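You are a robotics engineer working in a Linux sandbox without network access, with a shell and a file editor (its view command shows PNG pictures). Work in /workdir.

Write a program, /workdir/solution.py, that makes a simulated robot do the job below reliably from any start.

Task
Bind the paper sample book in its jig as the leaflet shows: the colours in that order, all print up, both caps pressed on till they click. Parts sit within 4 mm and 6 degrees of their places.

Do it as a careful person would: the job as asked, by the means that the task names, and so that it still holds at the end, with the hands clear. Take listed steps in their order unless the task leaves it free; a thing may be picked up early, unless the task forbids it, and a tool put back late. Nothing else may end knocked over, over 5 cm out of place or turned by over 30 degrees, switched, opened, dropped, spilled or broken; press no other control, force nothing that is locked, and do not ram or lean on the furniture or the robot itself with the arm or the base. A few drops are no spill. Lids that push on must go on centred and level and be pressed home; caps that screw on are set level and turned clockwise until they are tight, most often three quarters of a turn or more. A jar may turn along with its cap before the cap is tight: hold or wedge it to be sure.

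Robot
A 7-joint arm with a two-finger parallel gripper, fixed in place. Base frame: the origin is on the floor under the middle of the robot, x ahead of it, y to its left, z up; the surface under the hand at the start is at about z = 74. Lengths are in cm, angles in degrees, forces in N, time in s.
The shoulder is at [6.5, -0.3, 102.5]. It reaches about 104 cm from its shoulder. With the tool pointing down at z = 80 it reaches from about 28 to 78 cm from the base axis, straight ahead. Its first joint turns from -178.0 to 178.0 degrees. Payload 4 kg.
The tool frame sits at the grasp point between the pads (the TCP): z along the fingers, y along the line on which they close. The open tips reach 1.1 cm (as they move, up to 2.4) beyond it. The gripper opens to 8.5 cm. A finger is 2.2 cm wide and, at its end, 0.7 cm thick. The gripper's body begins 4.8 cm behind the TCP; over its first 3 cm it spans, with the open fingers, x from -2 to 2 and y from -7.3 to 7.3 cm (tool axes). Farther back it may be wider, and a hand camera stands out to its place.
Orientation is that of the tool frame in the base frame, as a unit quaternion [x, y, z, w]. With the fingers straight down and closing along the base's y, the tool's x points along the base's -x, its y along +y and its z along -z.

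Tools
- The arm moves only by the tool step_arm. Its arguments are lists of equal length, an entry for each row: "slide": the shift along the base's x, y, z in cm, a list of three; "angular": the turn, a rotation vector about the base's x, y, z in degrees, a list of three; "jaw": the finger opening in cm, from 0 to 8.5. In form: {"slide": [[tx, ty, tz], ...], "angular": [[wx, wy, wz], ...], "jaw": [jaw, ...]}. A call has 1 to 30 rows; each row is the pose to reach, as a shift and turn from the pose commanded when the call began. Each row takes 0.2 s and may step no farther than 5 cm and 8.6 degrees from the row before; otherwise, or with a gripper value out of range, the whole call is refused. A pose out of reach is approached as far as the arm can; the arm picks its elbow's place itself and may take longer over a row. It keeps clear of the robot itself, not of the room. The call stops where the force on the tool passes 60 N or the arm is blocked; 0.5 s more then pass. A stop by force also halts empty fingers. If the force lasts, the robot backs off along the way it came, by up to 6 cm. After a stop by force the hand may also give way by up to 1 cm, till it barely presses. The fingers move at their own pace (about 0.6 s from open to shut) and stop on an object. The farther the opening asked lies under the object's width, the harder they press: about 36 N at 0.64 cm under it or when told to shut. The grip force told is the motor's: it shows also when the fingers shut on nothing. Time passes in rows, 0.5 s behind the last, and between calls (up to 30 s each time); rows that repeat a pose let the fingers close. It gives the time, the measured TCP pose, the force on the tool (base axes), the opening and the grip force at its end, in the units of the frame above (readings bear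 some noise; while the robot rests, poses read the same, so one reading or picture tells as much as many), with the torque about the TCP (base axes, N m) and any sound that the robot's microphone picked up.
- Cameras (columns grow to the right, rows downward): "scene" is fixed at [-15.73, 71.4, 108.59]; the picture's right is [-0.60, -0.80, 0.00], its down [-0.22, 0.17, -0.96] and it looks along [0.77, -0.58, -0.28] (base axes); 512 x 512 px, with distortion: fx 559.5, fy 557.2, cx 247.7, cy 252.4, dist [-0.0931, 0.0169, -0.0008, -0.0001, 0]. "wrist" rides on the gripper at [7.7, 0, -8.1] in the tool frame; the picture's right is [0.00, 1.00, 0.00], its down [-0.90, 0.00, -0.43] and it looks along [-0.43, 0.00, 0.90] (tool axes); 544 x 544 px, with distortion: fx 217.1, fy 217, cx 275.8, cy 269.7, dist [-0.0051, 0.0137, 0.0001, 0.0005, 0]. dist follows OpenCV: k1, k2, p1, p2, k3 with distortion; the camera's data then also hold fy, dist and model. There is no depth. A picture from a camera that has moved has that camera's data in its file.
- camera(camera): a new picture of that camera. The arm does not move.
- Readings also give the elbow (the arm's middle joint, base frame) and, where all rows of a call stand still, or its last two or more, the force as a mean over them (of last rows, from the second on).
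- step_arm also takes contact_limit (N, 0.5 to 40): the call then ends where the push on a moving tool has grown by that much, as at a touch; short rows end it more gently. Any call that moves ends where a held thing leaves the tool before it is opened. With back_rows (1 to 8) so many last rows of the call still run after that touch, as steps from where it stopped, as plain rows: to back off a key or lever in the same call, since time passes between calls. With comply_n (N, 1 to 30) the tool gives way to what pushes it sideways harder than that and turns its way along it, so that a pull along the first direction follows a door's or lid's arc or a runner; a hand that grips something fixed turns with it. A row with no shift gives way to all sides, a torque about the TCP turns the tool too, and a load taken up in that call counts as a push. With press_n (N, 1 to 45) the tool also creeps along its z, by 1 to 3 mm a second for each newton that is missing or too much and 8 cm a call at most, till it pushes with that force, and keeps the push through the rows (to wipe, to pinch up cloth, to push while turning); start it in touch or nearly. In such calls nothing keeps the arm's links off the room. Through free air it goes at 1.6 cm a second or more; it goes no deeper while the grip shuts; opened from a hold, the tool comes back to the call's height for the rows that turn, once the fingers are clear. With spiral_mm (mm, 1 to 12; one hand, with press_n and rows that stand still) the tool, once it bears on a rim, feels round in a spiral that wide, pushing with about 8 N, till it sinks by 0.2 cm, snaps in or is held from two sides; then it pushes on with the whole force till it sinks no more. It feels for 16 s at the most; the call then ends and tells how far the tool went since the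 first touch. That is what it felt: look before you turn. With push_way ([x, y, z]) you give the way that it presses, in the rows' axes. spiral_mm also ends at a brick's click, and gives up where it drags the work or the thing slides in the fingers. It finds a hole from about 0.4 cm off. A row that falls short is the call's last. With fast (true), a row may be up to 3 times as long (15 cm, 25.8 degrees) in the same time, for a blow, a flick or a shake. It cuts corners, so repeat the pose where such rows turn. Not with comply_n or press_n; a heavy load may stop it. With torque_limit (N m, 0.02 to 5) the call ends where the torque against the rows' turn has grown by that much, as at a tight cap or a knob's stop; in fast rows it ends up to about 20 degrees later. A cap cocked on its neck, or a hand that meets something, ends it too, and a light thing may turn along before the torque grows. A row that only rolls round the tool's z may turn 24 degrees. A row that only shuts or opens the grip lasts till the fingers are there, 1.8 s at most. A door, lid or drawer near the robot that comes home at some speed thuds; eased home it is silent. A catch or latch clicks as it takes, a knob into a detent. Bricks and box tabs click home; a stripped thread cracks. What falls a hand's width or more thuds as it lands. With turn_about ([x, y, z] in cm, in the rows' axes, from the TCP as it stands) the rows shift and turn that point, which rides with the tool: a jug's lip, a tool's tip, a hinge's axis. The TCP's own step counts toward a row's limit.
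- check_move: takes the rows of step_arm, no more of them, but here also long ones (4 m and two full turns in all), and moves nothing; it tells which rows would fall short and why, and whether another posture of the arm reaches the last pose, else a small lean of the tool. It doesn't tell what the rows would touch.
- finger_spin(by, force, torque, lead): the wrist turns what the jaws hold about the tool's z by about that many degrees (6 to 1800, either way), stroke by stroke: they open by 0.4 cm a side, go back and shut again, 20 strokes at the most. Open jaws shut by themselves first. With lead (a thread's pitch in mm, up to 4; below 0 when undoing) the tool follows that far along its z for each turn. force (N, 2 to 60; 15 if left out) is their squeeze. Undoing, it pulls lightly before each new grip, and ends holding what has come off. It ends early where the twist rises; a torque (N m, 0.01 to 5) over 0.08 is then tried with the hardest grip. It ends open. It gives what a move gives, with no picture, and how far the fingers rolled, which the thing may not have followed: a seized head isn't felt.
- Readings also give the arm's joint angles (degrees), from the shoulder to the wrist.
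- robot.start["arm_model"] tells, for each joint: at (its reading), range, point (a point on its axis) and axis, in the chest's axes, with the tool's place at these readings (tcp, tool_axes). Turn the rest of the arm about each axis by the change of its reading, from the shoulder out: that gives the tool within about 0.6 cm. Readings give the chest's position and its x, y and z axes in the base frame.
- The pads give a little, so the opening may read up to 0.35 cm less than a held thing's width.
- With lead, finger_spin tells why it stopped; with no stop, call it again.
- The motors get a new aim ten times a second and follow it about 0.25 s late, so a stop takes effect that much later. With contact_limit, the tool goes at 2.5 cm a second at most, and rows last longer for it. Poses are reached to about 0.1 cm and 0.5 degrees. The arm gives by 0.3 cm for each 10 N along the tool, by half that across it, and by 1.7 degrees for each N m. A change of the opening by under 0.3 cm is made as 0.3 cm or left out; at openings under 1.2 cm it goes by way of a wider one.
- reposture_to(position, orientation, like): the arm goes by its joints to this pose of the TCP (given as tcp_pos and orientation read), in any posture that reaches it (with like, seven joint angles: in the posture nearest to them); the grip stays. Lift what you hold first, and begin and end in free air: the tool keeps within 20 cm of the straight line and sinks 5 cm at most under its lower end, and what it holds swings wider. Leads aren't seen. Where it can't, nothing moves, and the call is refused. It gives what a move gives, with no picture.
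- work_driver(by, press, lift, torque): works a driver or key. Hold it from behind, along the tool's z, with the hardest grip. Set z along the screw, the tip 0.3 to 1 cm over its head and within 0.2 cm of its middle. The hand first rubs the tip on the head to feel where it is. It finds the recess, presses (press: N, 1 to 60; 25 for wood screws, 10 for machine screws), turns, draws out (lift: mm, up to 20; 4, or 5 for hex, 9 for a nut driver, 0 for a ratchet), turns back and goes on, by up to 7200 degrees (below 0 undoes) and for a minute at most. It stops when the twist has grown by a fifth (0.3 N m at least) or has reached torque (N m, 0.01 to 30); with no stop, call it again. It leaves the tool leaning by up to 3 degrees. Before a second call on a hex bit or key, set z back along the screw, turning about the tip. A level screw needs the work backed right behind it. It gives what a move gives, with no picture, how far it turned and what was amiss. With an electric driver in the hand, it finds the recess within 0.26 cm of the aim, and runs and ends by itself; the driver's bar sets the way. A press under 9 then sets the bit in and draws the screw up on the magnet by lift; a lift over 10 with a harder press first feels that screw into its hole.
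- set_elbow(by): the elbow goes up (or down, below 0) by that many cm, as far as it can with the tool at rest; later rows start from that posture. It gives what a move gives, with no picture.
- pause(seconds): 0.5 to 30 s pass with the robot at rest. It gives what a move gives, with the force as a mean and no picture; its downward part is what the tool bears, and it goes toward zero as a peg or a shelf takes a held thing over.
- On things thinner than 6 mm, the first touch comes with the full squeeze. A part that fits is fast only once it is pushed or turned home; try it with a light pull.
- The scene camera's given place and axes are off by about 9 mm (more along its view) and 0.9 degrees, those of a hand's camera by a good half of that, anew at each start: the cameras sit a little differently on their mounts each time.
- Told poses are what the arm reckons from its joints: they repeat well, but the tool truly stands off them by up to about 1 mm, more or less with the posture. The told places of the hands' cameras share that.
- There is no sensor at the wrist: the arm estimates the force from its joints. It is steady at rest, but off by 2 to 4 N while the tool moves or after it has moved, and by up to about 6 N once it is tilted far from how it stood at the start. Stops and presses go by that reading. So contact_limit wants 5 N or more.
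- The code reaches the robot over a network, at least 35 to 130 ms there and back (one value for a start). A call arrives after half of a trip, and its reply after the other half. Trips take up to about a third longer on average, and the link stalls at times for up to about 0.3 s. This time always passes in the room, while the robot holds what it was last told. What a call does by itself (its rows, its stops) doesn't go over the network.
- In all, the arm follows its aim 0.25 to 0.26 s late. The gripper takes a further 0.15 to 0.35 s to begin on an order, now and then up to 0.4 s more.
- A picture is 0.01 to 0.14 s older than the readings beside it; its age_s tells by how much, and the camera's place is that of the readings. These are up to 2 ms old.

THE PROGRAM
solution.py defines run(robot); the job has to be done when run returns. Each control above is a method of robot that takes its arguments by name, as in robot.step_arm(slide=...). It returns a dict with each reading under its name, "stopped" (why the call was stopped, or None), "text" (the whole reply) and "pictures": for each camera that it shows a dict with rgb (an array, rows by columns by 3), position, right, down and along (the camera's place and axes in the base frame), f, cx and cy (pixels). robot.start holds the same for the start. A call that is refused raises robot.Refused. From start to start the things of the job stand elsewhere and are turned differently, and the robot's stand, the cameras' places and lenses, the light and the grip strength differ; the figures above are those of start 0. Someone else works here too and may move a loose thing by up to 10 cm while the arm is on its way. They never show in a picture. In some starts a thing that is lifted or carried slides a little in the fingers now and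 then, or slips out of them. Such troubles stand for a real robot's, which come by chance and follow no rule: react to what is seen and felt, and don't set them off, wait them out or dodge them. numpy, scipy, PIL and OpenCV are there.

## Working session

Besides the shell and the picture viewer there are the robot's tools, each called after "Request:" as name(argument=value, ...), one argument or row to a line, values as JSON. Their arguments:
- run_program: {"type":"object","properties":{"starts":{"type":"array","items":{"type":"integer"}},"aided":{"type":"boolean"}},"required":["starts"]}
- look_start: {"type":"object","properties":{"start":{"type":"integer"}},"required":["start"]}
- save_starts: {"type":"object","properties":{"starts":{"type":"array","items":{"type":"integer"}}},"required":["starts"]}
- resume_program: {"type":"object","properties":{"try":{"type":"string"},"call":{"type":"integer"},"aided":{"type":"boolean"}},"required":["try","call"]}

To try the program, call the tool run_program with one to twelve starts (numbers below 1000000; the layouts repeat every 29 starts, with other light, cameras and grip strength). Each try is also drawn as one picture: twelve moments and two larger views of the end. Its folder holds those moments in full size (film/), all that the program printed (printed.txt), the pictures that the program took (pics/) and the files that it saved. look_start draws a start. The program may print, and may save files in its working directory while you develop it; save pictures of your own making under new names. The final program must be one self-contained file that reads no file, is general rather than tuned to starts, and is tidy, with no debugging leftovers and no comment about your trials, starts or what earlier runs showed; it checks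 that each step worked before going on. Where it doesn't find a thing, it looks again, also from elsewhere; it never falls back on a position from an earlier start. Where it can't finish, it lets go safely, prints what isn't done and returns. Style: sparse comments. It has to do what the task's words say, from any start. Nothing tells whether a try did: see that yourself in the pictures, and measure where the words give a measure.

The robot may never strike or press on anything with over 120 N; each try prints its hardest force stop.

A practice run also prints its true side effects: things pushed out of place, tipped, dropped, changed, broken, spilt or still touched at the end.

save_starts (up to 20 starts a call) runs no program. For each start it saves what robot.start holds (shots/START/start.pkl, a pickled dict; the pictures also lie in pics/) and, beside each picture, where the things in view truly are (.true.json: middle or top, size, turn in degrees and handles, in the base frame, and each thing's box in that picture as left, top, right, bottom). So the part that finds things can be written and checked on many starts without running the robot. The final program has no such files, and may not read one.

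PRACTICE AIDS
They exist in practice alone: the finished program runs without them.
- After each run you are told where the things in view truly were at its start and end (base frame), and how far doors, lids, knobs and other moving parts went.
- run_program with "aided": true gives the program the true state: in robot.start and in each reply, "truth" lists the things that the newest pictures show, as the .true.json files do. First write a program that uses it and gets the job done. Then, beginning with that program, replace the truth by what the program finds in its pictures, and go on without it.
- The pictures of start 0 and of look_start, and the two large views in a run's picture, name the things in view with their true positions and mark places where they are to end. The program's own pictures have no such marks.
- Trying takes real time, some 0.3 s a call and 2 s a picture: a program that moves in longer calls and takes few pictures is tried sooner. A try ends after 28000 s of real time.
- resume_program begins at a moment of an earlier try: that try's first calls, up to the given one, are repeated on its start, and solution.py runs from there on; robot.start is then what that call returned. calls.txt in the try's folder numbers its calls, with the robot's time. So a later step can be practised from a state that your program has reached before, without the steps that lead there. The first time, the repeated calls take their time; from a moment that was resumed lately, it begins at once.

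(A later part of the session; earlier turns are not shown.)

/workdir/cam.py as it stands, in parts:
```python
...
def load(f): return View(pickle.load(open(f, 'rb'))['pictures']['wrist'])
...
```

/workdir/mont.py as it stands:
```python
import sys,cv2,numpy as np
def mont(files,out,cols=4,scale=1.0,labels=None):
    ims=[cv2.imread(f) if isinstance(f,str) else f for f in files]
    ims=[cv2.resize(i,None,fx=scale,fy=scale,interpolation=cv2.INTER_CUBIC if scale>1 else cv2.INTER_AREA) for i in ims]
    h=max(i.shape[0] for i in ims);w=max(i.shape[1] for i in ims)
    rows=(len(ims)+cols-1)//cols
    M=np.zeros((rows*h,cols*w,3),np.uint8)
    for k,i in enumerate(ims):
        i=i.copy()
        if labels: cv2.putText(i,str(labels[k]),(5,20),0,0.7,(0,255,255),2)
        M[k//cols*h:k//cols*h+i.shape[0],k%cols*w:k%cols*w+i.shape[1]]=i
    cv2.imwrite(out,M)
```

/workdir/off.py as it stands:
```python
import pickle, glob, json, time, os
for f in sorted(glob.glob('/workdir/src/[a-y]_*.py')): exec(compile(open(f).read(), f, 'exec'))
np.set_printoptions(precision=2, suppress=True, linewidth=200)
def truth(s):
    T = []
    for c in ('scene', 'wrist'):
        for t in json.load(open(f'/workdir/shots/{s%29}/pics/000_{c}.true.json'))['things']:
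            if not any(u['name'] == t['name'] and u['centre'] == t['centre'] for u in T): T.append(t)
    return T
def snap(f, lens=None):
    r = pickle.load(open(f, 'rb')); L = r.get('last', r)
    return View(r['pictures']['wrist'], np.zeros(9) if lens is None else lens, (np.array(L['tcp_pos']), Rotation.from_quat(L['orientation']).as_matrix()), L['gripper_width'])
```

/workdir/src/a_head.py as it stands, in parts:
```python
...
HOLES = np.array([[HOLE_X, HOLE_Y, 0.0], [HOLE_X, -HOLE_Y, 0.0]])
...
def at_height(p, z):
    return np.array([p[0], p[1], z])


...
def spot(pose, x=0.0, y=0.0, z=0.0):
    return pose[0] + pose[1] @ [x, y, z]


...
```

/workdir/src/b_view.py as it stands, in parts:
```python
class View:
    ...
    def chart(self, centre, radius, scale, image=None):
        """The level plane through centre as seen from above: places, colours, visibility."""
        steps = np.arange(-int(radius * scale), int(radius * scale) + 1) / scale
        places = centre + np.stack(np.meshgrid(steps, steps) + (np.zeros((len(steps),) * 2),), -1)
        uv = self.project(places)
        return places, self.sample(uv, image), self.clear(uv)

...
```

```bash
cd /workdir && ls runs && ls runs/013_start0 | head -30 && tail -90 runs/013_start0/log.txt | cut -c1-220; cat sm.py sn.py mock.py
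```

```text
002_start1
004_start3
005_start3
006_start17
006_start2
006_start5
007_start3
008_start3
009_start3
010_start3
011_start5
011_start6
012_start5
012_start6
013_start0
calls.txt
film
film.png
log.txt
pics
printed.txt
snap_001.pkl
snap_002.pkl
snap_003.pkl
snap_004.pkl
snap_005.pkl
snap_006.pkl
snap_007.pkl
snap_008.pkl
snap_009.pkl
snap_010.pkl
snap_011.pkl
snap_012.pkl
snap_013.pkl
snap_014.pkl
snap_015.pkl
snap_016.pkl
snap_017.pkl
snap_018.pkl
snap_019.pkl
snap_020.pkl
snap_021.pkl
snap_022.pkl
snap_023.pkl
snap_024.pkl
[372] step  492.0 [35.32, 43.5, 95.29] yaw 56.0 tilt 26.4 F [0.5, -1.4, -0.5] M [0.16, -0.13, -0.05] w 8.51 0.0  
[373] snap 110
red: the red is not to be found
[374] snap 111
[375] step  498.8 [47.48, 30.63, 91.16] yaw -49.4 tilt 38.4 F [-0.6, -0.5, -0.7] M [0.01, -0.18, -0.03] w 8.51 0.0  
[376] snap 112
[377] step  501.9 [49.84, 16.27, 95.84] yaw 20.3 tilt 15.5 F [-0.7, -0.8, 0.7] M [0.1, -0.14, -0.05] w 8.51 0.0  
[378] snap 113
[379] step  505.0 [57.46, 3.8, 91.15] yaw 90.2 tilt 38.5 F [-0.4, -0.2, 3.5] M [-0.38, -0.1, -0.08] w 8.51 0.1  
[380] snap 114
[381] step  511.8 [23.91, 38.49, 103.3] yaw 65.0 tilt 26.4 F [0.4, -0.1, 1.4] M [-0.08, 0.07, -0.14] w 8.51 0.0  
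[382] snap 115
[383] step  513.6 [36.13, 30.05, 103.31] yaw 45.2 tilt 26.3 F [-1.1, -0.3, 1.6] M [-0.02, -0.2, -0.06] w 8.51 0.0  
[384] snap 116
[385] step  515.5 [44.54, 17.86, 103.28] yaw 25.1 tilt 26.4 F [0.1, 1.0, 0.3] M [-0.12, -0.02, -0.15] w 8.51 0.1  
[386] snap 117
[387] step  517.4 [48.31, 3.56, 103.34] yaw 5.2 tilt 26.4 F [-0.7, -1.2, 0.0] M [0.08, -0.15, 0.04] w 8.51 0.0  
[388] snap 118
[389] step  519.3 [47.03, -11.14, 103.28] yaw -14.8 tilt 26.4 F [-0.7, -1.7, 0.0] M [0.16, -0.15, 0.03] w 8.51 0.0  
[390] snap 119
[391] step  521.3 [58.0, -7.37, 95.28] yaw -7.9 tilt 26.5 F [-0.5, -1.2, 0.0] M [0.04, -0.09, -0.02] w 8.51 0.1  
[392] snap 120
[393] step  523.2 [58.05, 7.23, 95.29] yaw 8.0 tilt 26.5 F [-0.7, -1.0, 0.7] M [0.07, -0.08, -0.01] w 8.51 0.1  
[394] snap 121
[395] step  525.1 [53.97, 21.35, 95.32] yaw 23.9 tilt 26.4 F [0.0, -1.8, 0.0] M [0.24, -0.08, 0.09] w 8.51 0.1  
[396] snap 122
[397] step  527.0 [46.21, 33.7, 95.31] yaw 40.0 tilt 26.5 F [-0.7, 0.1, 1.0] M [-0.11, -0.16, -0.06] w 8.51 0.1  
[398] snap 123
[399] step  529.0 [35.35, 43.52, 95.27] yaw 56.0 tilt 26.4 F [-1.0, -1.4, 2.9] M [-0.07, -0.1, -0.11] w 8.51 0.0  
[400] snap 124
red: the red is not to be found
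[401] snap 125
[402] step  536.4 [47.52, 30.54, 91.06] yaw -49.6 tilt 38.5 F [-2.4, -1.8, 0.7] M [0.12, -0.35, 0.29] w 8.51 0.0  
[403] snap 126
[404] step  539.4 [49.84, 16.24, 95.85] yaw 20.1 tilt 15.5 F [-0.5, 0.1, 1.6] M [-0.08, -0.08, -0.11] w 8.51 0.0  
[405] snap 127
[406] step  542.6 [57.42, 3.79, 91.13] yaw 90.5 tilt 38.6 F [-1.9, -1.3, 2.9] M [-0.16, -0.39, -0.28] w 8.51 0.0  
[407] snap 128
[408] step  549.5 [23.96, 38.48, 103.28] yaw 65.0 tilt 26.4 F [1.3, 0.2, 2.0] M [-0.13, 0.12, 0.02] w 8.51 0.0  
[409] snap 129
[410] step  551.4 [36.0, 30.03, 103.33] yaw 45.0 tilt 26.3 F [-1.2, 0.0, 1.2] M [-0.17, -0.19, -0.14] w 8.51 0.0  
[411] snap 130
[412] step  553.3 [44.56, 17.85, 103.32] yaw 24.9 tilt 26.3 F [-0.5, -1.5, 0.5] M [-0.01, -0.11, 0.11] w 8.51 0.1  
[413] snap 131
[414] step  555.1 [48.34, 3.61, 103.28] yaw 5.2 tilt 26.6 F [-0.3, 0.3, 0.5] M [-0.15, -0.03, -0.1] w 8.51 0.0  
[415] snap 132
[416] step  557.0 [47.09, -11.12, 103.28] yaw -14.8 tilt 26.7 F [-1.4, 0.2, 0.9] M [-0.16, -0.11, 0.0] w 8.51 0.1  
[417] snap 133
[418] step  558.9 [58.03, -7.37, 95.25] yaw -7.9 tilt 26.3 F [-2.3, -0.9, -0.4] M [0.02, -0.44, -0.02] w 8.51 0.0  
[419] snap 134
[420] step  560.8 [57.99, 7.27, 95.26] yaw 8.2 tilt 26.3 F [0.7, 0.1, 0.3] M [-0.12, 0.1, -0.06] w 8.51 0.0  
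[421] snap 135
[422] step  562.8 [53.99, 21.35, 95.31] yaw 23.9 tilt 26.4 F [-0.6, -0.8, 0.2] M [0.08, -0.14, 0.08] w 8.51 0.1  
[423] snap 136
[424] step  564.7 [46.16, 33.77, 95.32] yaw 40.1 tilt 26.4 F [-1.8, 0.2, 1.0] M [-0.04, -0.39, -0.04] w 8.51 0.1  
[425] snap 137
[426] step  566.6 [35.28, 43.53, 95.3] yaw 56.1 tilt 26.2 F [-2.3, -1.1, 1.4] M [0.04, -0.32, -0.07] w 8.51 0.1  
[427] snap 138
red: the red is not to be found
[428] snap 139
[429] step  574.0 [47.44, 30.58, 91.16] yaw -49.3 tilt 38.7 F [-1.3, -2.8, -0.3] M [0.31, -0.21, 0.31] w 8.51 0.0  
[430] snap 140
[431] step  577.0 [49.86, 16.21, 95.82] yaw 20.3 tilt 15.6 F [-1.3, 0.1, 1.2] M [-0.05, -0.28, -0.04] w 8.51 0.1  
[432] snap 141
[433] step  580.1 [57.38, 3.81, 91.13] yaw 90.4 tilt 38.6 F [-0.7, 0.8, 2.1] M [-0.3, -0.07, -0.15] w 8.51 0.1  
[434] snap 142
[435] step  586.9 [23.85, 38.54, 103.24] yaw 64.8 tilt 26.4 F [-1.9, -0.6, 1.2] M [-0.06, -0.21, -0.05] w 8.51 0.0  
[436] snap 143
[437] step  588.8 [36.07, 29.98, 103.29] yaw 45.3 tilt 26.4 F [-1.2, 0.1, 0.8] M [-0.13, -0.23, -0.12] w 8.51 0.1  
[438] snap 144
[439] step  590.6 [44.57, 17.85, 103.3] yaw 24.9 tilt 26.5 F [-0.4, -0.1, 1.6] M [-0.07, -0.1, -0.03] w 8.51 0.0  
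[440] snap 145
[441] step  592.5 [48.35, 3.53, 103.33] yaw 5.1 tilt 26.6 F [-0.7, -0.8, -0.3] M [-0.1, -0.16, 0.02] w 8.51 0.0  
[442] snap 146
[443] step  594.4 [47.05, -11.22, 103.29] yaw -14.8 tilt 26.8 F [-1.6, 0.1, 0.1] M [-0.02, -0.24, -0.08] w 8.51 0.1  
[444] snap 147
[445] step  596.3 [58.06, -7.41, 95.25] yaw -8.1 tilt 26.4 F [0.2, -1.0, -0.4] M [0.04, -0.04, 0.02] w 8.51 0.1  
[446] snap 148
[447] step  598.1 [57.96, 7.3, 95.32] yaw 8.2 tilt 26.5 F [-1.2, -2.1, 0.0] M [0.12, -0.1, 0.14] w 8.51 0.0  
[448] snap 149
[449] step  600.0 [53.91, 21.3, 95.32] yaw 23.7 tilt 26.4 F [-0.4, -0.3, 1.4] M [-0.15, -0.19, -0.1] w 8.51 0.1  
[450] snap 150
[451] step  601.9 [46.18, 33.74, 95.27] yaw 39.9 tilt 26.4 F [-0.7, 0.5, 0.9] M [-0.05, -0.04, -0.1] w 8.51 0.1  
[452] snap 151
[453] step  603.8 [35.28, 43.51, 95.26] yaw 56.0 tilt 26.4 F [-0.4, 0.4, 1.0] M [-0.15, -0.11, -0.06] w 8.51 0.0  
[454] snap 152
red: the red is not to be found
[455] snap 153
FAILED gave up on the red
lens [-0.16  0.47 -0.    0.78  0.43  0.3   0.15 -0.17 -0.34] floor 73.99983984147181
import sys,pickle,cv2,numpy as np
from mont import mont
# usage: sm.py run out cols scale x0,y0,x1,y1 n1 n2 ...
run,out,cols,scale,box=sys.argv[1:6]; ns=[int(n) for n in sys.argv[6:]]
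x0,y0,x1,y1=map(int,box.split(','))
ims=[]
for n in ns:
    p=pickle.load(open(f'runs/{run}/snap_{n:03d}.pkl','rb'))['pictures']
    ims.append(np.ascontiguousarray(list(p.values())[0]['rgb'][y0:y1,x0:x1,::-1]))
mont(ims,out,int(cols),float(scale),ns)
import re,sys
# list snap numbers that precede lines starting with a key
run,key=sys.argv[1:3]; n=None; out=[]
for l in open(f'runs/{run}/log.txt'):
    m=re.match(r'\[\d+\] snap (\d+)',l)
    if m: n=int(m[1])
    elif l.startswith(key) and n not in out: out.append(n)
print(*out)
exec(open('off.py').read())
class Mock:
    """kinematic stand-in: checks row limits only"""
    def __init__(s, start):
        s.start = pickle.load(open(f'shots/{start}/start.pkl', 'rb')); s.p = np.array(s.start['tcp_pos']); s.R = Rotation.from_quat(s.start['orientation']).as_matrix()
        s.K = Kinematics(s.start); s.q7 = s.start['joint angles'][6]; s.t = 0
    def step_arm(s, slide, angular, jaw, **kw):
        assert 1 <= len(slide) <= 30
        lp, lR = s.p, s.R
        for d, w in zip(slide, angular):
            p, R = s.p + d, turn(w) @ s.R
            assert np.linalg.norm(p - lp) <= 5 and np.linalg.norm(turn_of(R @ lR.T)) <= 8.6
            s.q7 += wrap(tool_yaw(R) - yaw_of(p - WRIST * R[:, 2] - s.K.shoulder) - s.q7)
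            lp, lR = p, R
        s.p, s.R = lp, lR; s.t += 0.2 * len(slide) + .5
        return {'text': '', 'stopped': None, 'tcp_pos': s.p, 'orientation': Rotation.from_matrix(s.R).as_quat(), 'gripper_width': jaw[-1], 'joint angles': [0] * 6 + [s.q7]}
if __name__ == '__main__':
    m = Mock(5); a = Arm(m); b = Bench(a); a.look = lambda: None
    for centre in (np.array([37.2, 46.4, 76.6]), np.array([30.5, 39.7, 76.2]), np.array([41.1, 36.1, 76.2])):
      for distance, swing, slant in ((20, 0, -30), (20, 0, 25), (20, 70, -10), (22, 90, 25), (20, 145, -10), (32, 145, -5), (32, -60, -5), (22, -90, 25), (20, -145, -10), (20, -70, -30)):
        t = time.time(); b.view_of(centre, distance + 2, swing, slant); print(a.p, round(tool_yaw(a.R)), round(np.degrees(np.arcsin(a.R[2, 0]))), m.K.posture(a.p, a.R).round(), round(m.t), round(time.time() - t, 2))
```

```bash
cd /workdir && grep -n "" runs/013_start0/log.txt | sed -n '25,330p' | cut -c1-200 | grep -v "snap" | awk 'NR<=150' | cut -d: -f2- | sed 's/ M \[[^]]*\]//'
```

```text
[26] step  35.7 [37.05, 26.39, 88.59] yaw 40.4 tilt 24.9 F [1.1, -2.5, -1.1] w 8.51 0.0  
[27] step  38.6 [45.47, 28.71, 90.09] yaw 110.2 tilt -0.2 F [-1.4, -0.9, 0.5] w 8.51 0.1  
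[29] step  40.8 [51.74, 23.36, 88.56] yaw 130.2 tilt 35.2 F [0.0, 2.3, 2.3] w 8.51 0.0  
[30] step  41.8 [51.77, 23.41, 87.27] yaw 130.2 tilt 35.1 F [0.6, -1.6, 1.9] w 8.51 0.1  
[32] step  43.0 [51.73, 23.41, 88.62] yaw 130.2 tilt 35.1 F [0.2, 0.5, 1.3] w 8.51 0.0  
[33] step  45.8 [47.98, 32.78, 90.16] yaw -174.8 tilt -0.2 F [0.1, -0.5, 0.7] w 8.51 0.0  
[35] step  47.6 [48.1, 32.76, 101.75] yaw -174.8 tilt 5.1 F [0.3, 0.6, 1.6] w 8.51 0.0  
[37] step  58.3 [52.5, 45.25, 92.49] yaw 20.8 tilt 28.2 F [1.3, -0.1, 0.1] w 8.51 0.0  
[38] step  61.1 [46.43, 27.75, 88.6] yaw -47.7 tilt 37.8 F [-0.4, -0.1, -0.8] w 8.51 0.1  
[39] step  62.2 [46.41, 27.75, 84.8] yaw -47.6 tilt 37.8 F [-1.6, -0.2, -0.1] w 8.51 0.0  
[41] step  63.5 [46.41, 27.73, 88.59] yaw -47.7 tilt 37.9 F [-1.2, 0.2, -1.2] w 8.51 0.1  
[42] step  66.5 [47.14, 16.95, 88.66] yaw 22.5 tilt 15.4 F [-0.3, -1.1, 0.1] w 8.51 0.0  
[43] step  67.4 [47.16, 16.99, 88.49] yaw 22.5 tilt 15.2 F [-0.8, -0.2, 0.4] w 8.51 0.0  
[45] step  68.5 [47.15, 16.98, 88.61] yaw 22.5 tilt 15.2 F [0.0, -0.6, 1.1] w 8.51 0.1  
[46] step  71.5 [54.2, 8.69, 88.62] yaw 92.4 tilt 38.0 F [-0.1, -1.2, 1.3] w 8.51 0.1  
[47] step  72.7 [54.23, 8.74, 84.74] yaw 92.4 tilt 37.9 F [-2.0, 0.0, 0.9] w 8.51 0.1  
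[49] step  74.0 [54.19, 8.75, 88.56] yaw 92.4 tilt 37.9 F [-0.2, -0.9, 2.1] w 8.51 0.0  
[50] step  79.5 [63.74, 5.84, 88.61] yaw -74.1 tilt 38.1 F [-0.4, -0.1, 1.0] w 8.51 0.2  
[51] step  80.3 [63.75, 5.83, 88.6] yaw -74.1 tilt 37.9 F [-0.5, -0.9, 0.8] w 8.51 0.1  
[52] step  81.5 [63.76, 5.74, 84.28] yaw -73.9 tilt 37.9 F [-1.4, 0.7, 0.7] w 8.51 0.0  
[54] step  82.7 [63.74, 5.81, 88.6] yaw -74.1 tilt 37.9 F [-0.1, -0.2, 0.5] w 8.51 0.0  
[55] step  85.7 [59.55, -3.7, 88.64] yaw -4.1 tilt 15.1 F [-1.3, -0.4, 1.0] w 8.51 0.0  
[56] step  86.8 [59.58, -3.77, 87.88] yaw -4.2 tilt 15.1 F [-0.3, 0.1, -0.2] w 8.51 0.1  
[58] step  87.9 [59.58, -3.74, 88.57] yaw -4.2 tilt 15.1 F [-0.6, -1.4, 0.0] w 8.51 0.0  
[59] step  90.9 [62.34, -13.86, 88.63] yaw 65.9 tilt 38.2 F [0.8, 1.0, 3.2] w 8.51 0.1  
[60] step  92.0 [62.35, -13.86, 84.32] yaw 65.9 tilt 38.0 F [-0.1, 0.7, 0.9] w 8.51 0.0  
[62] step  93.3 [62.38, -13.86, 88.6] yaw 65.9 tilt 38.0 F [1.3, -0.2, 0.6] w 8.51 0.1  
[63] step  96.5 [66.58, -4.22, 89.3] yaw -4.1 tilt 0.1 F [-0.2, -0.2, 1.6] w 2.62 0.0  
confirm first post [66.41 -4.28 75.19] [-0.05  0.02  0.  ] [-0.47  0.03  0.  ] 0.63
[65] step  97.8 [66.47, -4.07, 86.29] yaw -4.0 tilt -0.1 F [-1.4, 0.9, 1.9] w 2.62 0.1  
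confirm first post [66.44 -4.28 75.18] [ 0.03 -0.   -0.  ] [ 0.09 -0.01 -0.  ] 0.57
[67] step  98.9 [66.47, -4.07, 86.33] yaw -4.0 tilt -0.1 F [-1.5, 1.0, 2.0] w 2.62 0.1  
[68] step {'contact_limit': 8} 101.4 [66.5, -4.1, 82.29] yaw -4.0 tilt -0.1 F [0.4, 0.3, 0.4] w 2.62 0.0  
[69] step  103.4 [66.51, -4.1, 82.31] yaw -4.0 tilt -0.1 F [0.3, 0.3, 0.7] w 0.61 34.6  
held first post [ 0.27 -0.03  7.13] [ 0.32 -0.03 -0.  ] [ 0.09  3.28 -0.  ] 0.19
[71] step  104.9 [66.55, -4.16, 84.33] yaw -4.0 tilt -0.1 F [-0.7, 1.6, 1.3] w 0.61 34.2  
[72] step  106.3 [66.51, -4.16, 92.36] yaw -4.0 tilt -0.1 F [-0.2, -0.2, 1.6] w 0.61 34.1  
[73] step  109.1 [50.9, 21.08, 92.31] yaw 40.9 tilt 0.2 F [0.3, 0.7, 0.5] w 0.61 34.2  
[74] step  110.2 [50.92, 21.05, 86.38] yaw 40.9 tilt 0.2 F [1.0, -0.2, 1.4] w 0.61 34.6  
held first post [0.14 0.01 7.13] [0.19 0.01 0.  ] [0.01 1.97 0.  ] 0.21
jig [53.43 16.67 77.33] [-0.08  0.03 -0.  ] [-0.    0.   -0.11] 0.77
[76] step {'contact_limit': 6} 113.0 [50.92, 21.04, 84.49] yaw 40.9 tilt 0.2 F [-1.8, -0.8, 0.8] w 0.61 34.3 stopped in row 10: the force on the tool changed by as much as wa
held first post [0.16 0.07 7.13] [0.21 0.07 0.  ] [-0.09  2.17  0.  ] 0.29
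jig [53.47 16.67 77.33] [ 0.04 -0.01 -0.  ] [-0.   0.   0.1] 0.72
foot at [51.08 21.14 77.36] jig [53.47 16.67 77.33]
[78] step  114.1 [50.95, 21.05, 84.69] yaw 40.9 tilt 0.2 F [-1.0, -0.7, 0.8] w 0.61 34.0  
[79] step  115.3 [52.22, 22.33, 84.8] yaw 40.2 tilt 0.8 F [1.0, -0.4, 3.2] w 0.61 34.1  
[80] step  116.2 [52.06, 22.3, 84.75] yaw 40.2 tilt 0.8 F [-0.1, -0.3, 2.1] w 0.61 34.7  
[81] step  117.2 [52.15, 22.22, 84.7] yaw 40.2 tilt 0.7 F [0.6, -0.2, 1.6] w 0.61 34.4  
[82] step  118.2 [52.14, 22.23, 84.71] yaw 40.2 tilt 0.7 F [0.6, -0.3, 1.4] w 0.61 34.0  
[83] step {'contact_limit': 6} 120.7 [52.21, 22.29, 83.89] yaw 40.2 tilt 0.9 F [2.4, 0.7, 1.4] w 0.61 34.4 stopped in row 10: the force on the tool changed by as much as was a
insert [0. 0. 0.] -0.5999999999999943
[84] step  122.5 [52.21, 22.29, 83.88] yaw 40.2 tilt 0.9 F [1.4, 0.2, 0.4] w 2.58 0.2  
[85] step  124.1 [52.2, 22.27, 86.91] yaw 40.2 tilt 0.9 F [-0.7, 0.5, 0.0] w 2.58 0.0  
confirm first post [52.37 22.39 76.73] [-0.    0.02  0.  ] [-0.29 -0.21 -0.  ] 0.68
=== done first post
[87] step  125.2 [52.15, 22.24, 88.61] yaw 40.2 tilt 0.9 F [0.8, -0.8, 1.1] w 2.58 0.0  
[88] step  129.3 [58.84, 9.93, 88.64] yaw -69.8 tilt 37.7 F [-1.0, -1.0, 0.1] w 8.51 0.0  
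[89] step  130.5 [58.78, 9.89, 84.35] yaw -69.9 tilt 37.8 F [-0.8, -0.5, 1.9] w 8.51 0.0  
[91] step  131.8 [58.78, 9.9, 88.64] yaw -69.8 tilt 37.8 F [-0.8, -0.1, -1.0] w 8.51 0.0  
[92] step  134.7 [55.29, 0.1, 88.65] yaw 0.2 tilt 14.9 F [-1.1, 1.0, 1.4] w 8.51 0.0  
[93] step  135.7 [55.3, 0.12, 87.9] yaw 0.1 tilt 14.9 F [-0.9, -0.2, 1.4] w 8.51 0.1  
[95] step  136.8 [55.34, 0.08, 88.6] yaw 0.1 tilt 14.9 F [1.2, 1.0, -0.9] w 8.51 0.1  
[96] step  139.9 [58.86, -9.79, 88.64] yaw 70.1 tilt 38.0 F [1.0, -0.1, 0.2] w 8.51 0.1  
[97] step  141.1 [58.85, -9.76, 84.26] yaw 69.9 tilt 38.0 F [0.0, -0.1, 2.6] w 8.51 0.0  
[99] step  142.4 [58.86, -9.75, 88.62] yaw 70.1 tilt 38.0 F [-0.4, 2.1, 0.1] w 8.51 0.1  
[100] step  145.6 [62.32, 0.0, 89.28] yaw -0.2 tilt -0.1 F [-0.8, -0.8, 0.7] w 2.58 0.0  
confirm second post [62.47 -0.04 75.17] [ 0.19  0.07 -0.01] [-0.28 -0.02  0.  ] 0.59
[102] step  146.8 [62.57, 0.15, 86.31] yaw -0.1 tilt -0.1 F [-0.7, -0.7, 0.4] w 2.55 0.0  
confirm second post [62.46 -0.06 75.17] [-0.01 -0.02 -0.  ] [-0.05 -0.03  0.  ] 0.58
[104] step  147.9 [62.57, 0.15, 86.33] yaw -0.1 tilt -0.1 F [-0.8, -0.8, 0.5] w 2.55 0.1  
[105] step {'contact_limit': 8} 150.5 [62.5, 0.07, 82.25] yaw -0.1 tilt -0.1 F [0.2, 0.4, 1.1] w 2.55 0.0  
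[106] step  152.4 [62.52, 0.06, 82.39] yaw -0.1 tilt -0.1 F [0.4, 0.2, 1.6] w 0.61 34.7  
held second post [-0.01  0.01  7.22] [ 0.03  0.01 -0.  ] [-0.02  0.31 -0.  ] 0.16
[108] step  153.9 [62.55, 0.08, 84.32] yaw -0.1 tilt -0.1 F [-0.8, -0.9, -0.7] w 0.61 34.5  
[109] step  155.3 [62.58, 0.04, 92.4] yaw -0.1 tilt -0.1 F [-1.9, 0.6, 3.5] w 0.61 34.2  
[110] step  157.5 [54.16, 20.74, 92.37] yaw 38.8 tilt 0.5 F [-0.1, 1.4, 0.3] w 0.61 34.9  
[111] step  158.7 [54.18, 20.72, 86.51] yaw 38.8 tilt 0.7 F [-2.1, -1.0, 1.8] w 0.61 33.8  
held second post [-0.02  0.06  7.22] [0.02 0.06 0.  ] [-0.12  0.22 -0.  ] 0.18
jig [53.53 16.66 77.33] [ 0.06 -0.01 -0.  ] [0.   0.   0.11] 0.68
[113] step {'contact_limit': 6} 161.7 [54.18, 20.7, 84.57] yaw 38.8 tilt 0.7 F [-0.2, -0.1, 0.4] w 0.61 34.3 stopped in row 11: the force on the tool changed by as much as w
held second post [-0.13  0.02  7.22] [-0.09  0.02 -0.  ] [-0.04 -0.88 -0.  ] 0.25
jig [53.48 16.65 77.33] [-0.05 -0.01 -0.  ] [-0.   -0.   -0.01] 0.56
foot at [54.17 20.66 77.35] jig [53.48 16.65 77.33]
[115] step  162.7 [54.1, 20.69, 84.81] yaw 38.7 tilt 0.7 F [0.0, -0.8, 1.0] w 0.61 34.1  
[116] step  164.1 [55.7, 22.03, 84.78] yaw 38.7 tilt 0.7 F [-1.2, 1.2, -0.5] w 0.61 34.6  
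[117] step  165.1 [55.79, 22.04, 84.81] yaw 38.7 tilt 0.7 F [-1.2, 1.7, -0.3] w 0.61 34.2  
[118] step {'contact_limit': 6} 167.4 [55.81, 22.07, 83.97] yaw 38.6 tilt 0.7 F [0.3, 0.4, 1.7] w 0.61 34.2 stopped in row 9: the force on the tool changed by as much as was 
insert [0. 0. 0.] -0.5999999999999943
[119] step  169.4 [55.81, 22.04, 83.96] yaw 38.6 tilt 0.7 F [0.2, -0.5, 1.2] w 2.58 0.2  
[120] step  171.0 [55.8, 22.02, 86.99] yaw 38.7 tilt 0.7 F [-0.7, -0.2, 0.4] w 2.58 0.0  
confirm second post [55.79 22.03 76.73] [0.03 0.04 0.  ] [0.24 0.23 0.  ] 0.69
=== done second post
[122] step  172.1 [55.76, 22.01, 88.61] yaw 38.7 tilt 0.7 F [-0.8, -0.3, 0.1] w 2.58 0.0  
[123] step  175.6 [37.56, 25.46, 88.6] yaw 135.0 tilt -0.2 F [0.4, -1.3, 1.4] w 7.3 0.1  
[124] step  176.8 [37.64, 25.45, 84.7] yaw 135.5 tilt -0.2 F [0.4, 0.8, 1.9] w 7.3 0.0  
confirm grey [37.62 25.47 76.11] [ 0.01 -0.03 -0.09] [-0.09 -0.02  0.07] 0.93
[126] step  178.1 [37.57, 25.41, 80.13] yaw 135.5 tilt -0.2 F [0.9, 0.1, 1.6] w 7.3 0.0  
confirm grey [37.59 25.47 76.14] [-0.03  0.    0.03] [ 0.05  0.23 -0.06] 0.9
[128] step  179.2 [37.57, 25.41, 80.13] yaw 135.5 tilt -0.3 F [0.9, 0.2, 1.4] w 7.3 0.1  
[129] step {'contact_limit': 8} 180.9 [37.55, 25.5, 77.66] yaw 135.5 tilt -0.1 F [-2.1, -0.3, 0.8] w 7.3 0.0  
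[130] step  182.7 [37.57, 25.47, 77.68] yaw 135.5 tilt -0.3 F [-1.2, -1.0, -0.3] w 5.59 35.1  
held grey [-0.03 -0.08  1.54] [-0.01 -0.08  0.01] [-0.38 -0.14 -0.26] 0.72
[132] step  184.2 [37.56, 25.41, 79.63] yaw 135.5 tilt -0.2 F [-0.3, 0.2, -0.4] w 5.59 34.6  
[133] step  185.5 [37.6, 25.39, 88.63] yaw 135.5 tilt 0.2 F [-0.7, 0.1, 0.7] w 5.59 34.8  
[134] step  187.9 [53.16, 14.26, 88.57] yaw 83.7 tilt -0.3 F [1.3, -1.5, 1.1] w 5.59 34.8  
[135] step  188.9 [53.11, 14.35, 87.72] yaw 83.7 tilt -0.4 F [-0.4, 0.8, 0.8] w 5.59 34.8  
held grey [-0.   -0.02  1.52] [ 0.02  0.06 -0.03] [ 0.2  -0.1   0.11] 0.67
jig [53.47 16.62 77.33] [-0.01 -0.02 -0.  ] [-0.    0.    0.05] 0.6
tip 0 [52.35 22.43 84.33] [-0.05 -0.09 -0.01  0.02] 1.0
tip 1 [55.82 22.   84.33] [-0.11 -0.02  0.02 -0.05] 0.9
[137] step  190.0 [53.37, 16.57, 87.19] yaw 84.6 tilt -0.3 F [-0.8, 0.0, 1.7] w 5.59 35.0  
[138] step  190.9 [53.38, 16.59, 86.53] yaw 84.7 tilt -0.3 F [-0.3, -1.1, 2.3] w 5.59 35.2  
[139] step  191.9 [53.44, 16.66, 86.51] yaw 84.7 tilt -0.3 F [-0.7, -0.5, 1.8] w 5.59 35.5  
[140] step  192.9 [53.52, 16.6, 86.52] yaw 84.6 tilt -0.3 F [-1.8, -0.8, 1.3] w 5.59 35.1  
[141] step  193.8 [53.52, 16.61, 86.53] yaw 84.6 tilt -0.3 F [-1.8, -0.9, 1.3] w 5.59 35.8  
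[142] step {'contact_limit': 6} 195.8 [53.47, 16.68, 85.68] yaw 84.7 tilt -0.3 F [-0.4, 1.3, 1.2] w 5.59 35.6  
held grey [-0.05 -0.01  1.55] [-0.05  0.01  0.04] [-0.08 -0.43 -0.04] 0.69
[144] step {'contact_limit': 8} 199.3 [53.46, 16.6, 79.46] yaw 84.6 tilt -0.2 F [1.2, 0.7, 2.8] w 5.59 35.5  
[145] step  201.1 [53.45, 16.61, 79.36] yaw 84.6 tilt -0.3 F [1.6, 0.4, 1.8] w 7.18 0.1  
[146] step  202.6 [53.5, 16.68, 82.41] yaw 84.6 tilt -0.2 F [0.4, -0.9, 0.2] w 7.18 0.1  
[147] step  204.0 [53.48, 16.67, 88.59] yaw 84.6 tilt -0.2 F [-0.1, -0.5, -0.2] w 7.18 0.0  
confirm grey [53.51 16.58 77.66] [ 0.09 -0.06  0.02] [-0.42 -1.04  0.65] 0.84
=== done grey
[149] step  208.8 [81.36, -4.99, 88.59] yaw -44.7 tilt 29.9 F [-0.2, 0.5, 0.7] w 7.18 0.1  
[150] step  209.9 [81.29, -4.98, 84.64] yaw -44.6 tilt 29.9 F [-1.0, -0.2, -0.5] w 7.18 0.1  
confirm purple [81.81 -5.27 76.55] [ 0.01  0.05 -0.05] [-0.09 -0.11 -0.06] 0.99
[152] step  211.2 [81.34, -4.81, 80.08] yaw -44.6 tilt 29.9 F [-1.1, 0.4, -0.2] w 7.18 0.1  
confirm purple [81.9  -5.33 76.73] [ 0.09 -0.06  0.18] [-0.12  0.01  0.  ] 0.62
[154] step  212.3 [81.41, -4.91, 80.06] yaw -44.6 tilt 29.9 F [-1.2, 0.8, 1.6] w 7.18 0.1  
[155] step {'contact_limit': 8} 214.0 [81.42, -4.89, 77.76] yaw -44.6 tilt 29.9 F [0.2, 0.5, 0.6] w 7.18 0.2  
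[156] step  215.8 [81.42, -4.89, 77.79] yaw -44.6 tilt 29.9 F [0.6, 0.2, 1.1] w 5.59 34.7  
held purple [-0.09  0.    1.41] [-0.12  0.    0.17] [-0.21 -0.25 -0.32] 0.28
[158] step  217.3 [81.45, -4.93, 79.78] yaw -44.6 tilt 29.9 F [0.4, -1.4, 0.0] w 5.59 35.1  
[159] step  218.7 [81.42, -4.9, 88.6] yaw -44.6 tilt 30.0 F [-1.5, 0.3, 0.2] w 5.59 35.1  
[160] step  223.5 [37.07, 25.87, 88.61] yaw -44.6 tilt 29.9 F [-1.3, -0.8, -1.3] w 5.59 34.8  
[161] step  224.9 [37.1, 25.84, 79.91] yaw -44.6 tilt 29.9 F [-0.6, -1.2, -0.2] w 5.59 34.8  
held purple [-0.21 -0.03  1.28] [-0.12 -0.03 -0.14] [ 0.09 -0.12  0.06] 0.28
[163] step {'contact_limit': 6} 227.8 [37.16, 25.93, 77.75] yaw -44.7 tilt 30.0 F [-1.0, -0.1, 0.0] w 5.59 35.2 stopped in row 11: the force on the tool changed by as much a
[164] step  229.8 [37.16, 25.94, 77.76] yaw -44.6 tilt 30.0 F [-0.9, -0.1, -0.3] w 7.18 0.0  
[165] step  231.4 [37.19, 25.97, 80.79] yaw -44.6 tilt 30.0 F [0.7, 0.4, -1.1] w 7.18 0.0  
[166] step  232.8 [37.17, 25.96, 88.6] yaw -44.6 tilt 30.0 F [-0.5, 0.1, 0.4] w 7.18 0.1  
[167] step  238.2 [35.7, 28.69, 88.63] yaw 115.2 tilt 3.5 F [0.3, -0.4, -0.1] w 7.18 0.0  
[168] step  239.5 [37.52, 25.63, 88.58] yaw 135.3 tilt 0.1 F [-0.4, -0.1, -0.1] w 7.18 0.1  
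[169] step  240.7 [37.43, 25.6, 84.68] yaw 135.3 tilt 0.1 F [-0.1, -0.9, 2.1] w 7.18 0.0  
confirm purple [37.43 25.59 76.58] [-0.08 -0.04  0.04] [ 0.14 -0.11  0.06] 1.0
[171] step  242.0 [37.46, 25.6, 80.2] yaw 135.2 tilt 0.1 F [-1.8, 0.0, 2.0] w 7.18 0.1  
confirm purple [37.43 25.58 76.52] [ 0.01 -0.01 -0.07] [ 0.07 -0.33 -0.05] 0.99
[173] step  243.0 [37.47, 25.59, 80.24] yaw 135.2 tilt 0.2 F [0.0, -0.9, 0.7] w 7.18 0.0  
[174] step {'contact_limit': 8} 245.0 [37.41, 25.54, 77.65] yaw 135.2 tilt 0.1 F [0.5, -1.8, 1.3] w 7.18 0.0  
```

```bash
cd /workdir && grep -E "^(tip|held|jig|===|confirm|red)|contact_limit" runs/013_start0/log.txt | sed -n '48,150p' | sed 's/ M \[[^]]*\]//' | cut -c1-150; python3 sm.py 013_start0 v/a.png 4 2 190,150,360,330 40 50 56 62 68 74 80 81
```

```text
held purple [ 0.02 -0.01  1.14] [ 0.03  0.02 -0.01] [ 0.06  0.08 -0.04] 0.54
jig [53.45 16.62 77.33] [-0.02 -0.   -0.  ] [-0.    0.   -0.17] 0.53
tip 0 [52.35 22.43 84.33] [-0.04 -0.1  -0.02 -0.03] 0.97
tip 1 [55.82 22.   84.33] [-0.11 -0.02  0.02 -0.04] 0.94
[185] step {'contact_limit': 6} 258.1 [53.46, 16.63, 85.71] yaw 83.8 tilt 0.1 F [-1.4, -1.4, 2.0] w 5.59 35.4  
held purple [ 0.03 -0.01  1.13] [ 0.01  0.   -0.01] [-0.48  0.06  0.02] 0.53
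[187] step {'contact_limit': 8} 261.4 [53.47, 16.63, 79.71] yaw 83.8 tilt 0.3 F [-0.2, 0.2, 1.0] w 5.59 34.6  
confirm purple [53.52 16.65 78.29] [ 0.09  0.02 -0.04] [-0.38 -0.08 -0.14] 0.91
=== done purple
confirm blue [39.68 50.22 76.57] [-0.04  0.   -0.03] [-0.02  0.03  0.01] 1.0
confirm blue [39.68 50.19 76.54] [ 0.01 -0.02 -0.03] [ 0.26 -0.3  -0.01] 0.97
[198] step {'contact_limit': 8} 274.7 [39.67, 50.17, 77.62] yaw 135.3 tilt 0.1 F [-1.0, -0.7, 1.2] w 7.14 0.0  
held blue [ 0.01 -0.06  1.09] [-0.   -0.06  0.01] [-0.04  0.19  0.34] 0.57
held blue [-0.02 -0.01  1.09] [-0.03  0.05 -0.  ] [ 0.15 -0.13 -0.03] 0.52
jig [53.44 16.59 77.33] [-0.01 -0.03 -0.  ] [-0.    0.   -0.04] 0.53
tip 0 [52.35 22.43 84.33] [ 0.   -0.13 -0.02  0.02] 0.84
tip 1 [55.82 22.   84.33] [-0.06 -0.05  0.03 -0.01] 0.87
[208] step {'contact_limit': 6} 287.9 [53.54, 16.63, 85.56] yaw 84.2 tilt 0.1 F [0.0, 0.2, 1.1] w 5.59 35.0  
held blue [ 0.01 -0.02  1.04] [ 0.03 -0.01 -0.05] [-0.25  0.06  0.03] 0.53
[210] step {'contact_limit': 8} 290.9 [53.51, 16.62, 80.48] yaw 84.2 tilt 0.1 F [-0.3, -1.1, 0.2] w 5.59 35.5  
confirm blue [53.55 16.66 79.01] [ 0.08  0.05 -0.02] [-0.28  0.11  0.01] 0.91
=== done blue
confirm green [77.17 12.73 76.53] [ 0.01 -0.   -0.07] [ 0.07 -0.32 -0.03] 0.99
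confirm green [77.18 12.69 76.53] [ 0.01 -0.03 -0.  ] [ 0.06  0.17 -0.05] 0.98
[221] step {'contact_limit': 8} 303.7 [77.24, 12.7, 77.62] yaw 135.1 tilt -0.0 F [-1.8, -0.3, 1.8] w 7.3 0.0  
held green [ 0.07 -0.05  1.09] [ 0.04 -0.05 -0.  ] [-0.22  0.42 -0.01] 0.56
held green [ 0.05 -0.01  1.09] [-0.02  0.04  0.  ] [-0.07 -0.37  0.01] 0.53
jig [53.41 16.62 77.33] [-0.03  0.02 -0.  ] [-0.   -0.   -0.09] 0.59
tip 0 [52.35 22.43 84.33] [-0.01 -0.12 -0.    0.05] 0.93
tip 1 [55.82 22.   84.33] [-0.07 -0.04  0.02 -0.02] 0.87
[234] step {'contact_limit': 6} 318.9 [53.55, 16.6, 85.63] yaw 84.4 tilt -0.3 F [-0.5, -1.1, 2.2] w 5.59 35.2  
held green [ 0.07 -0.01  1.08] [ 0.02 -0.   -0.01] [-0.55  0.16  0.01] 0.55
[236] step {'contact_limit': 8} 321.8 [53.49, 16.63, 81.12] yaw 84.4 tilt -0.2 F [0.0, -1.0, 1.4] w 5.59 35.1  
confirm green [53.46 16.69 79.89] [-0.01  0.07  0.16] [-1.63  0.35 -0.38] 0.9
=== done green
confirm yellow [26.25 36.8  76.52] [-0.06 -0.01 -0.08] [-0.13  0.03  0.02] 1.0
confirm yellow [26.26 36.78 76.52] [ 0.01 -0.01  0.  ] [ 0.11 -0.16 -0.01] 1.0
[247] step {'contact_limit': 8} 334.8 [26.28, 36.77, 77.65] yaw 135.0 tilt 0.1 F [-0.4, -0.6, 2.2] w 7.3 0.1  
held yellow [ 0.03 -0.04  1.17] [ 0.03 -0.04  0.01] [-0.1   0.36 -0.  ] 0.59
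held yellow [0.01 0.01 1.14] [-0.02  0.05 -0.03] [ 0.15 -0.35 -0.01] 0.56
jig [53.47 16.6  77.33] [ 0.06 -0.02 -0.  ] [-0.    0.    0.18] 0.55
tip 0 [52.35 22.43 84.33] [-0.01 -0.09 -0.01 -0.01] 0.57
tip 1 [55.82 22.   84.33] [-0.01 -0.03  0.01 -0.  ] 0.57
[260] step {'contact_limit': 6} 351.0 [53.4, 16.58, 85.65] yaw 83.8 tilt 0.3 F [-0.1, -1.3, 2.6] w 5.59 35.3  
held yellow [0.08 0.01 1.14] [0.06 0.   0.01] [-0.12  0.02  0.14] 0.58
[262] step {'contact_limit': 8} 353.7 [53.4, 16.58, 81.85] yaw 83.8 tilt 0.3 F [0.4, 0.4, -0.2] w 5.59 35.1  
confirm yellow [53.44 16.67 80.39] [-0.04  0.03 -0.04] [-0.38 -0.23 -0.19] 0.77
=== done yellow
confirm orange [70.46  6.03 76.55] [-0.02  0.01 -0.05] [ 0.17 -0.5   0.04] 1.0
confirm orange [70.43  6.   76.54] [-0.03 -0.03 -0.01] [-0.11  0.3   0.01] 1.01
[273] step {'contact_limit': 8} 366.2 [70.41, 6.04, 77.64] yaw 135.2 tilt -0.3 F [-0.8, -0.2, 2.0] w 7.18 0.1  
held orange [-0.07 -0.08  1.13] [-0.03 -0.08 -0.01] [-0.11  0.1  -0.05] 0.58
held orange [-0.02 -0.02  1.17] [0.06 0.05 0.04] [ 0.02  0.02 -0.03] 0.54
jig [53.47 16.62 77.33] [ 0.    0.02 -0.  ] [-0.    0.    0.03] 0.51
tip 0 [52.35 22.43 84.33] [ 0.09 -0.09  0.02  0.02] 0.63
tip 1 [55.82 22.   84.33] [-0.04 -0.02  0.01  0.02] 0.97
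[286] step {'contact_limit': 6} 381.7 [53.52, 16.63, 85.7] yaw 83.8 tilt -0.5 F [-1.5, -0.7, 0.0] w 5.59 35.1  
held orange [-0.02 -0.01  1.13] [-0.    0.01 -0.04] [ 0.1  -0.02  0.01] 0.58
[288] step {'contact_limit': 8} 384.0 [53.5, 16.7, 82.51] yaw 83.8 tilt -0.5 F [-2.1, -1.0, 1.0] w 5.59 35.0  
confirm orange [53.53 16.67 81.08] [ 0.02  0.03 -0.05] [-0.14  0.3  -0.07] 0.77
=== done orange
confirm red [44.28 32.19 76.54] [-0.04 -0.01 -0.06] [-0.17 -0.03 -0.02] 1.0
confirm red [44.29 32.17 76.53] [ 0.01 -0.03 -0.01] [0.13 0.02 0.03] 1.0
[299] step {'contact_limit': 8} 396.6 [44.31, 32.15, 77.59] yaw 135.0 tilt -0.2 F [0.6, 0.1, 0.2] w 7.14 0.1  
held red [ 0.05 -0.04  1.11] [ 0.02 -0.04  0.03] [-0.52  0.36  0.03] 0.57
held red [0.02 0.02 1.06] [-0.03  0.06 -0.04] [-0.3  -0.63  0.01] 0.52
jig [53.5  16.6  77.33] [ 0.03 -0.02 -0.  ] [-0.    0.    0.07] 0.53
tip 0 [52.35 22.43 84.33] [-0.1   0.02 -0.02 -0.01] 0.59
tip 1 [55.82 22.   84.33] [-0.11 -0.05  0.    0.05] 0.77
[312] step {'contact_limit': 6} 412.2 [53.25, 16.8, 86.02] yaw 81.8 tilt 0.9 F [0.6, -0.3, 6.7] w 5.59 35.2  
held red [ 0.04 -0.01  1.11] [ 0.02 -0.03  0.05] [ 0.51  0.6  -0.08] 0.54
[314] step {'contact_limit': 8} 414.2 [53.26, 16.83, 84.08] yaw 81.9 tilt -0.3 F [-1.6, -0.6, 4.6] w 5.59 35.5 stopped in row 6: the force on the tool
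confirm red [53.18 16.82 81.77] [ 0.01  0.11 -0.07] [0.   0.3  0.37] 0.5
red: the red is not where it was
red: the red is not to be found
red: the red is not to be found
red: the red is not to be found
red: the red is not to be found
red: the red is not to be found
```

View /workdir/v/a.png

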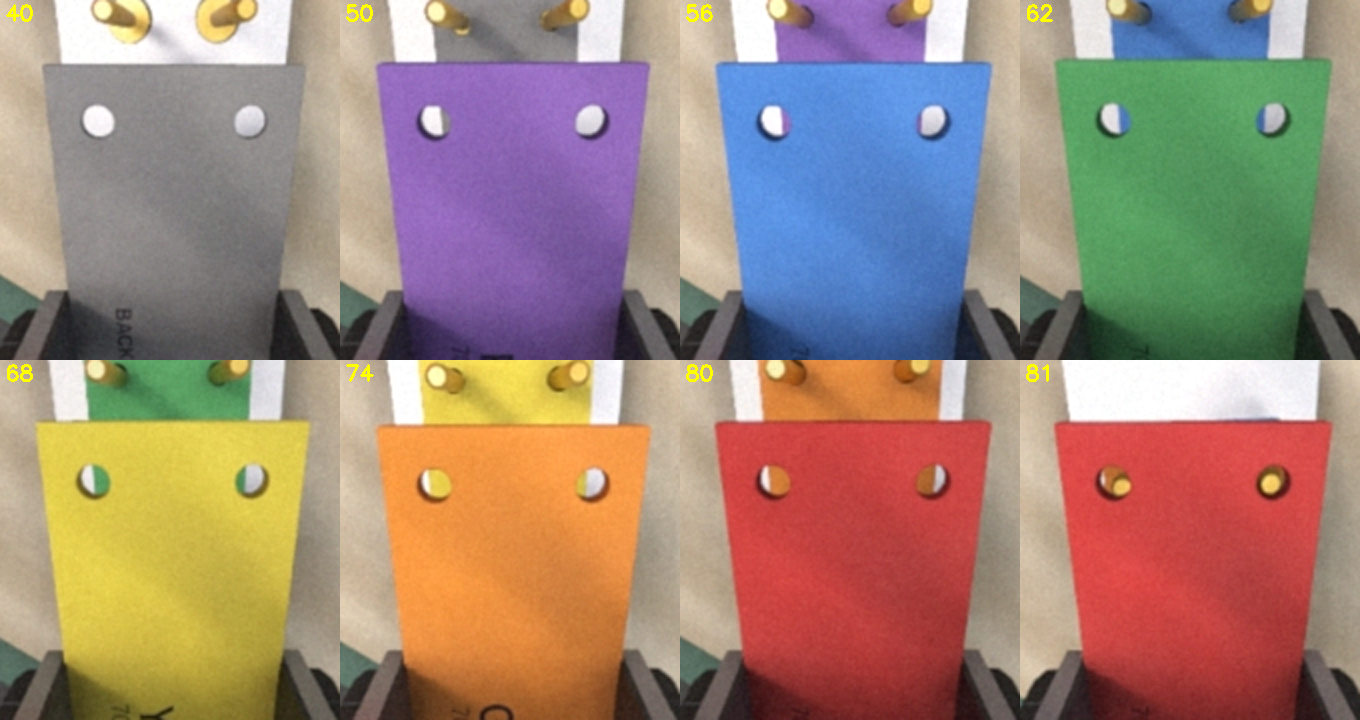

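```bash
cd /workdir && cat > t6.py <<'EOF'
exec(open('off.py').read())
import sys
run=sys.argv[1]; ns=[int(n) for n in sys.argv[2:]]
S=pickle.load(open(f'runs/{run}/state.pkl','rb'))
rows=[]
for k in (0,1):
    row=[]
    for n in ns:
        v=snap(f'runs/{run}/snap_{n:03d}.pkl',S['lens'])
        tip=at_height(spot(S['jig'],*HOLES[k]),S['floor']+10.4-0.05)
        pl,c,seen=v.chart(tip,0.8,70)
        row.append(c[::-1,:,::-1].clip(0,255).astype(np.uint8))
    rows.append(np.hstack(row))
cv2.imwrite('v/a.png',np.vstack(rows))
EOF
python3 t6.py 013_start0 40 50 56 62 68 74 80 41 51 69 75 81
```

```text
(no output)
```

View /workdir/v/a.png

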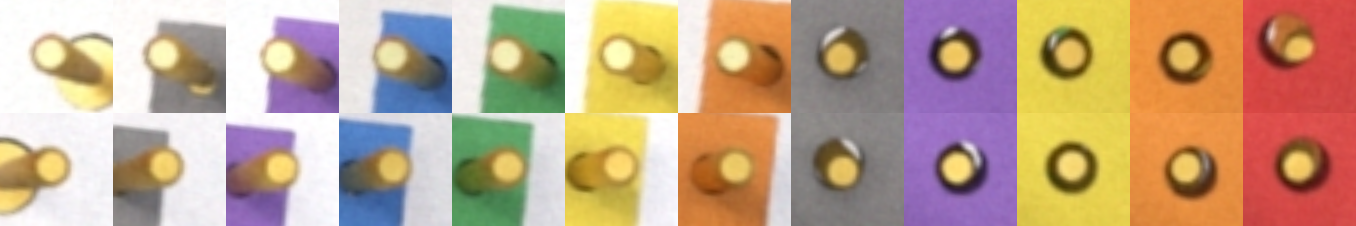

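```bash
cd /workdir && tail -32 runs/010_start3/log.txt | cut -c1-220; ls exp; nproc
```

```text
e1.py
e2.py
e3.py
e4.py
full.py
2tail: cannot open 'runs/010_start3/log.txt' for reading: No such file or directory
```

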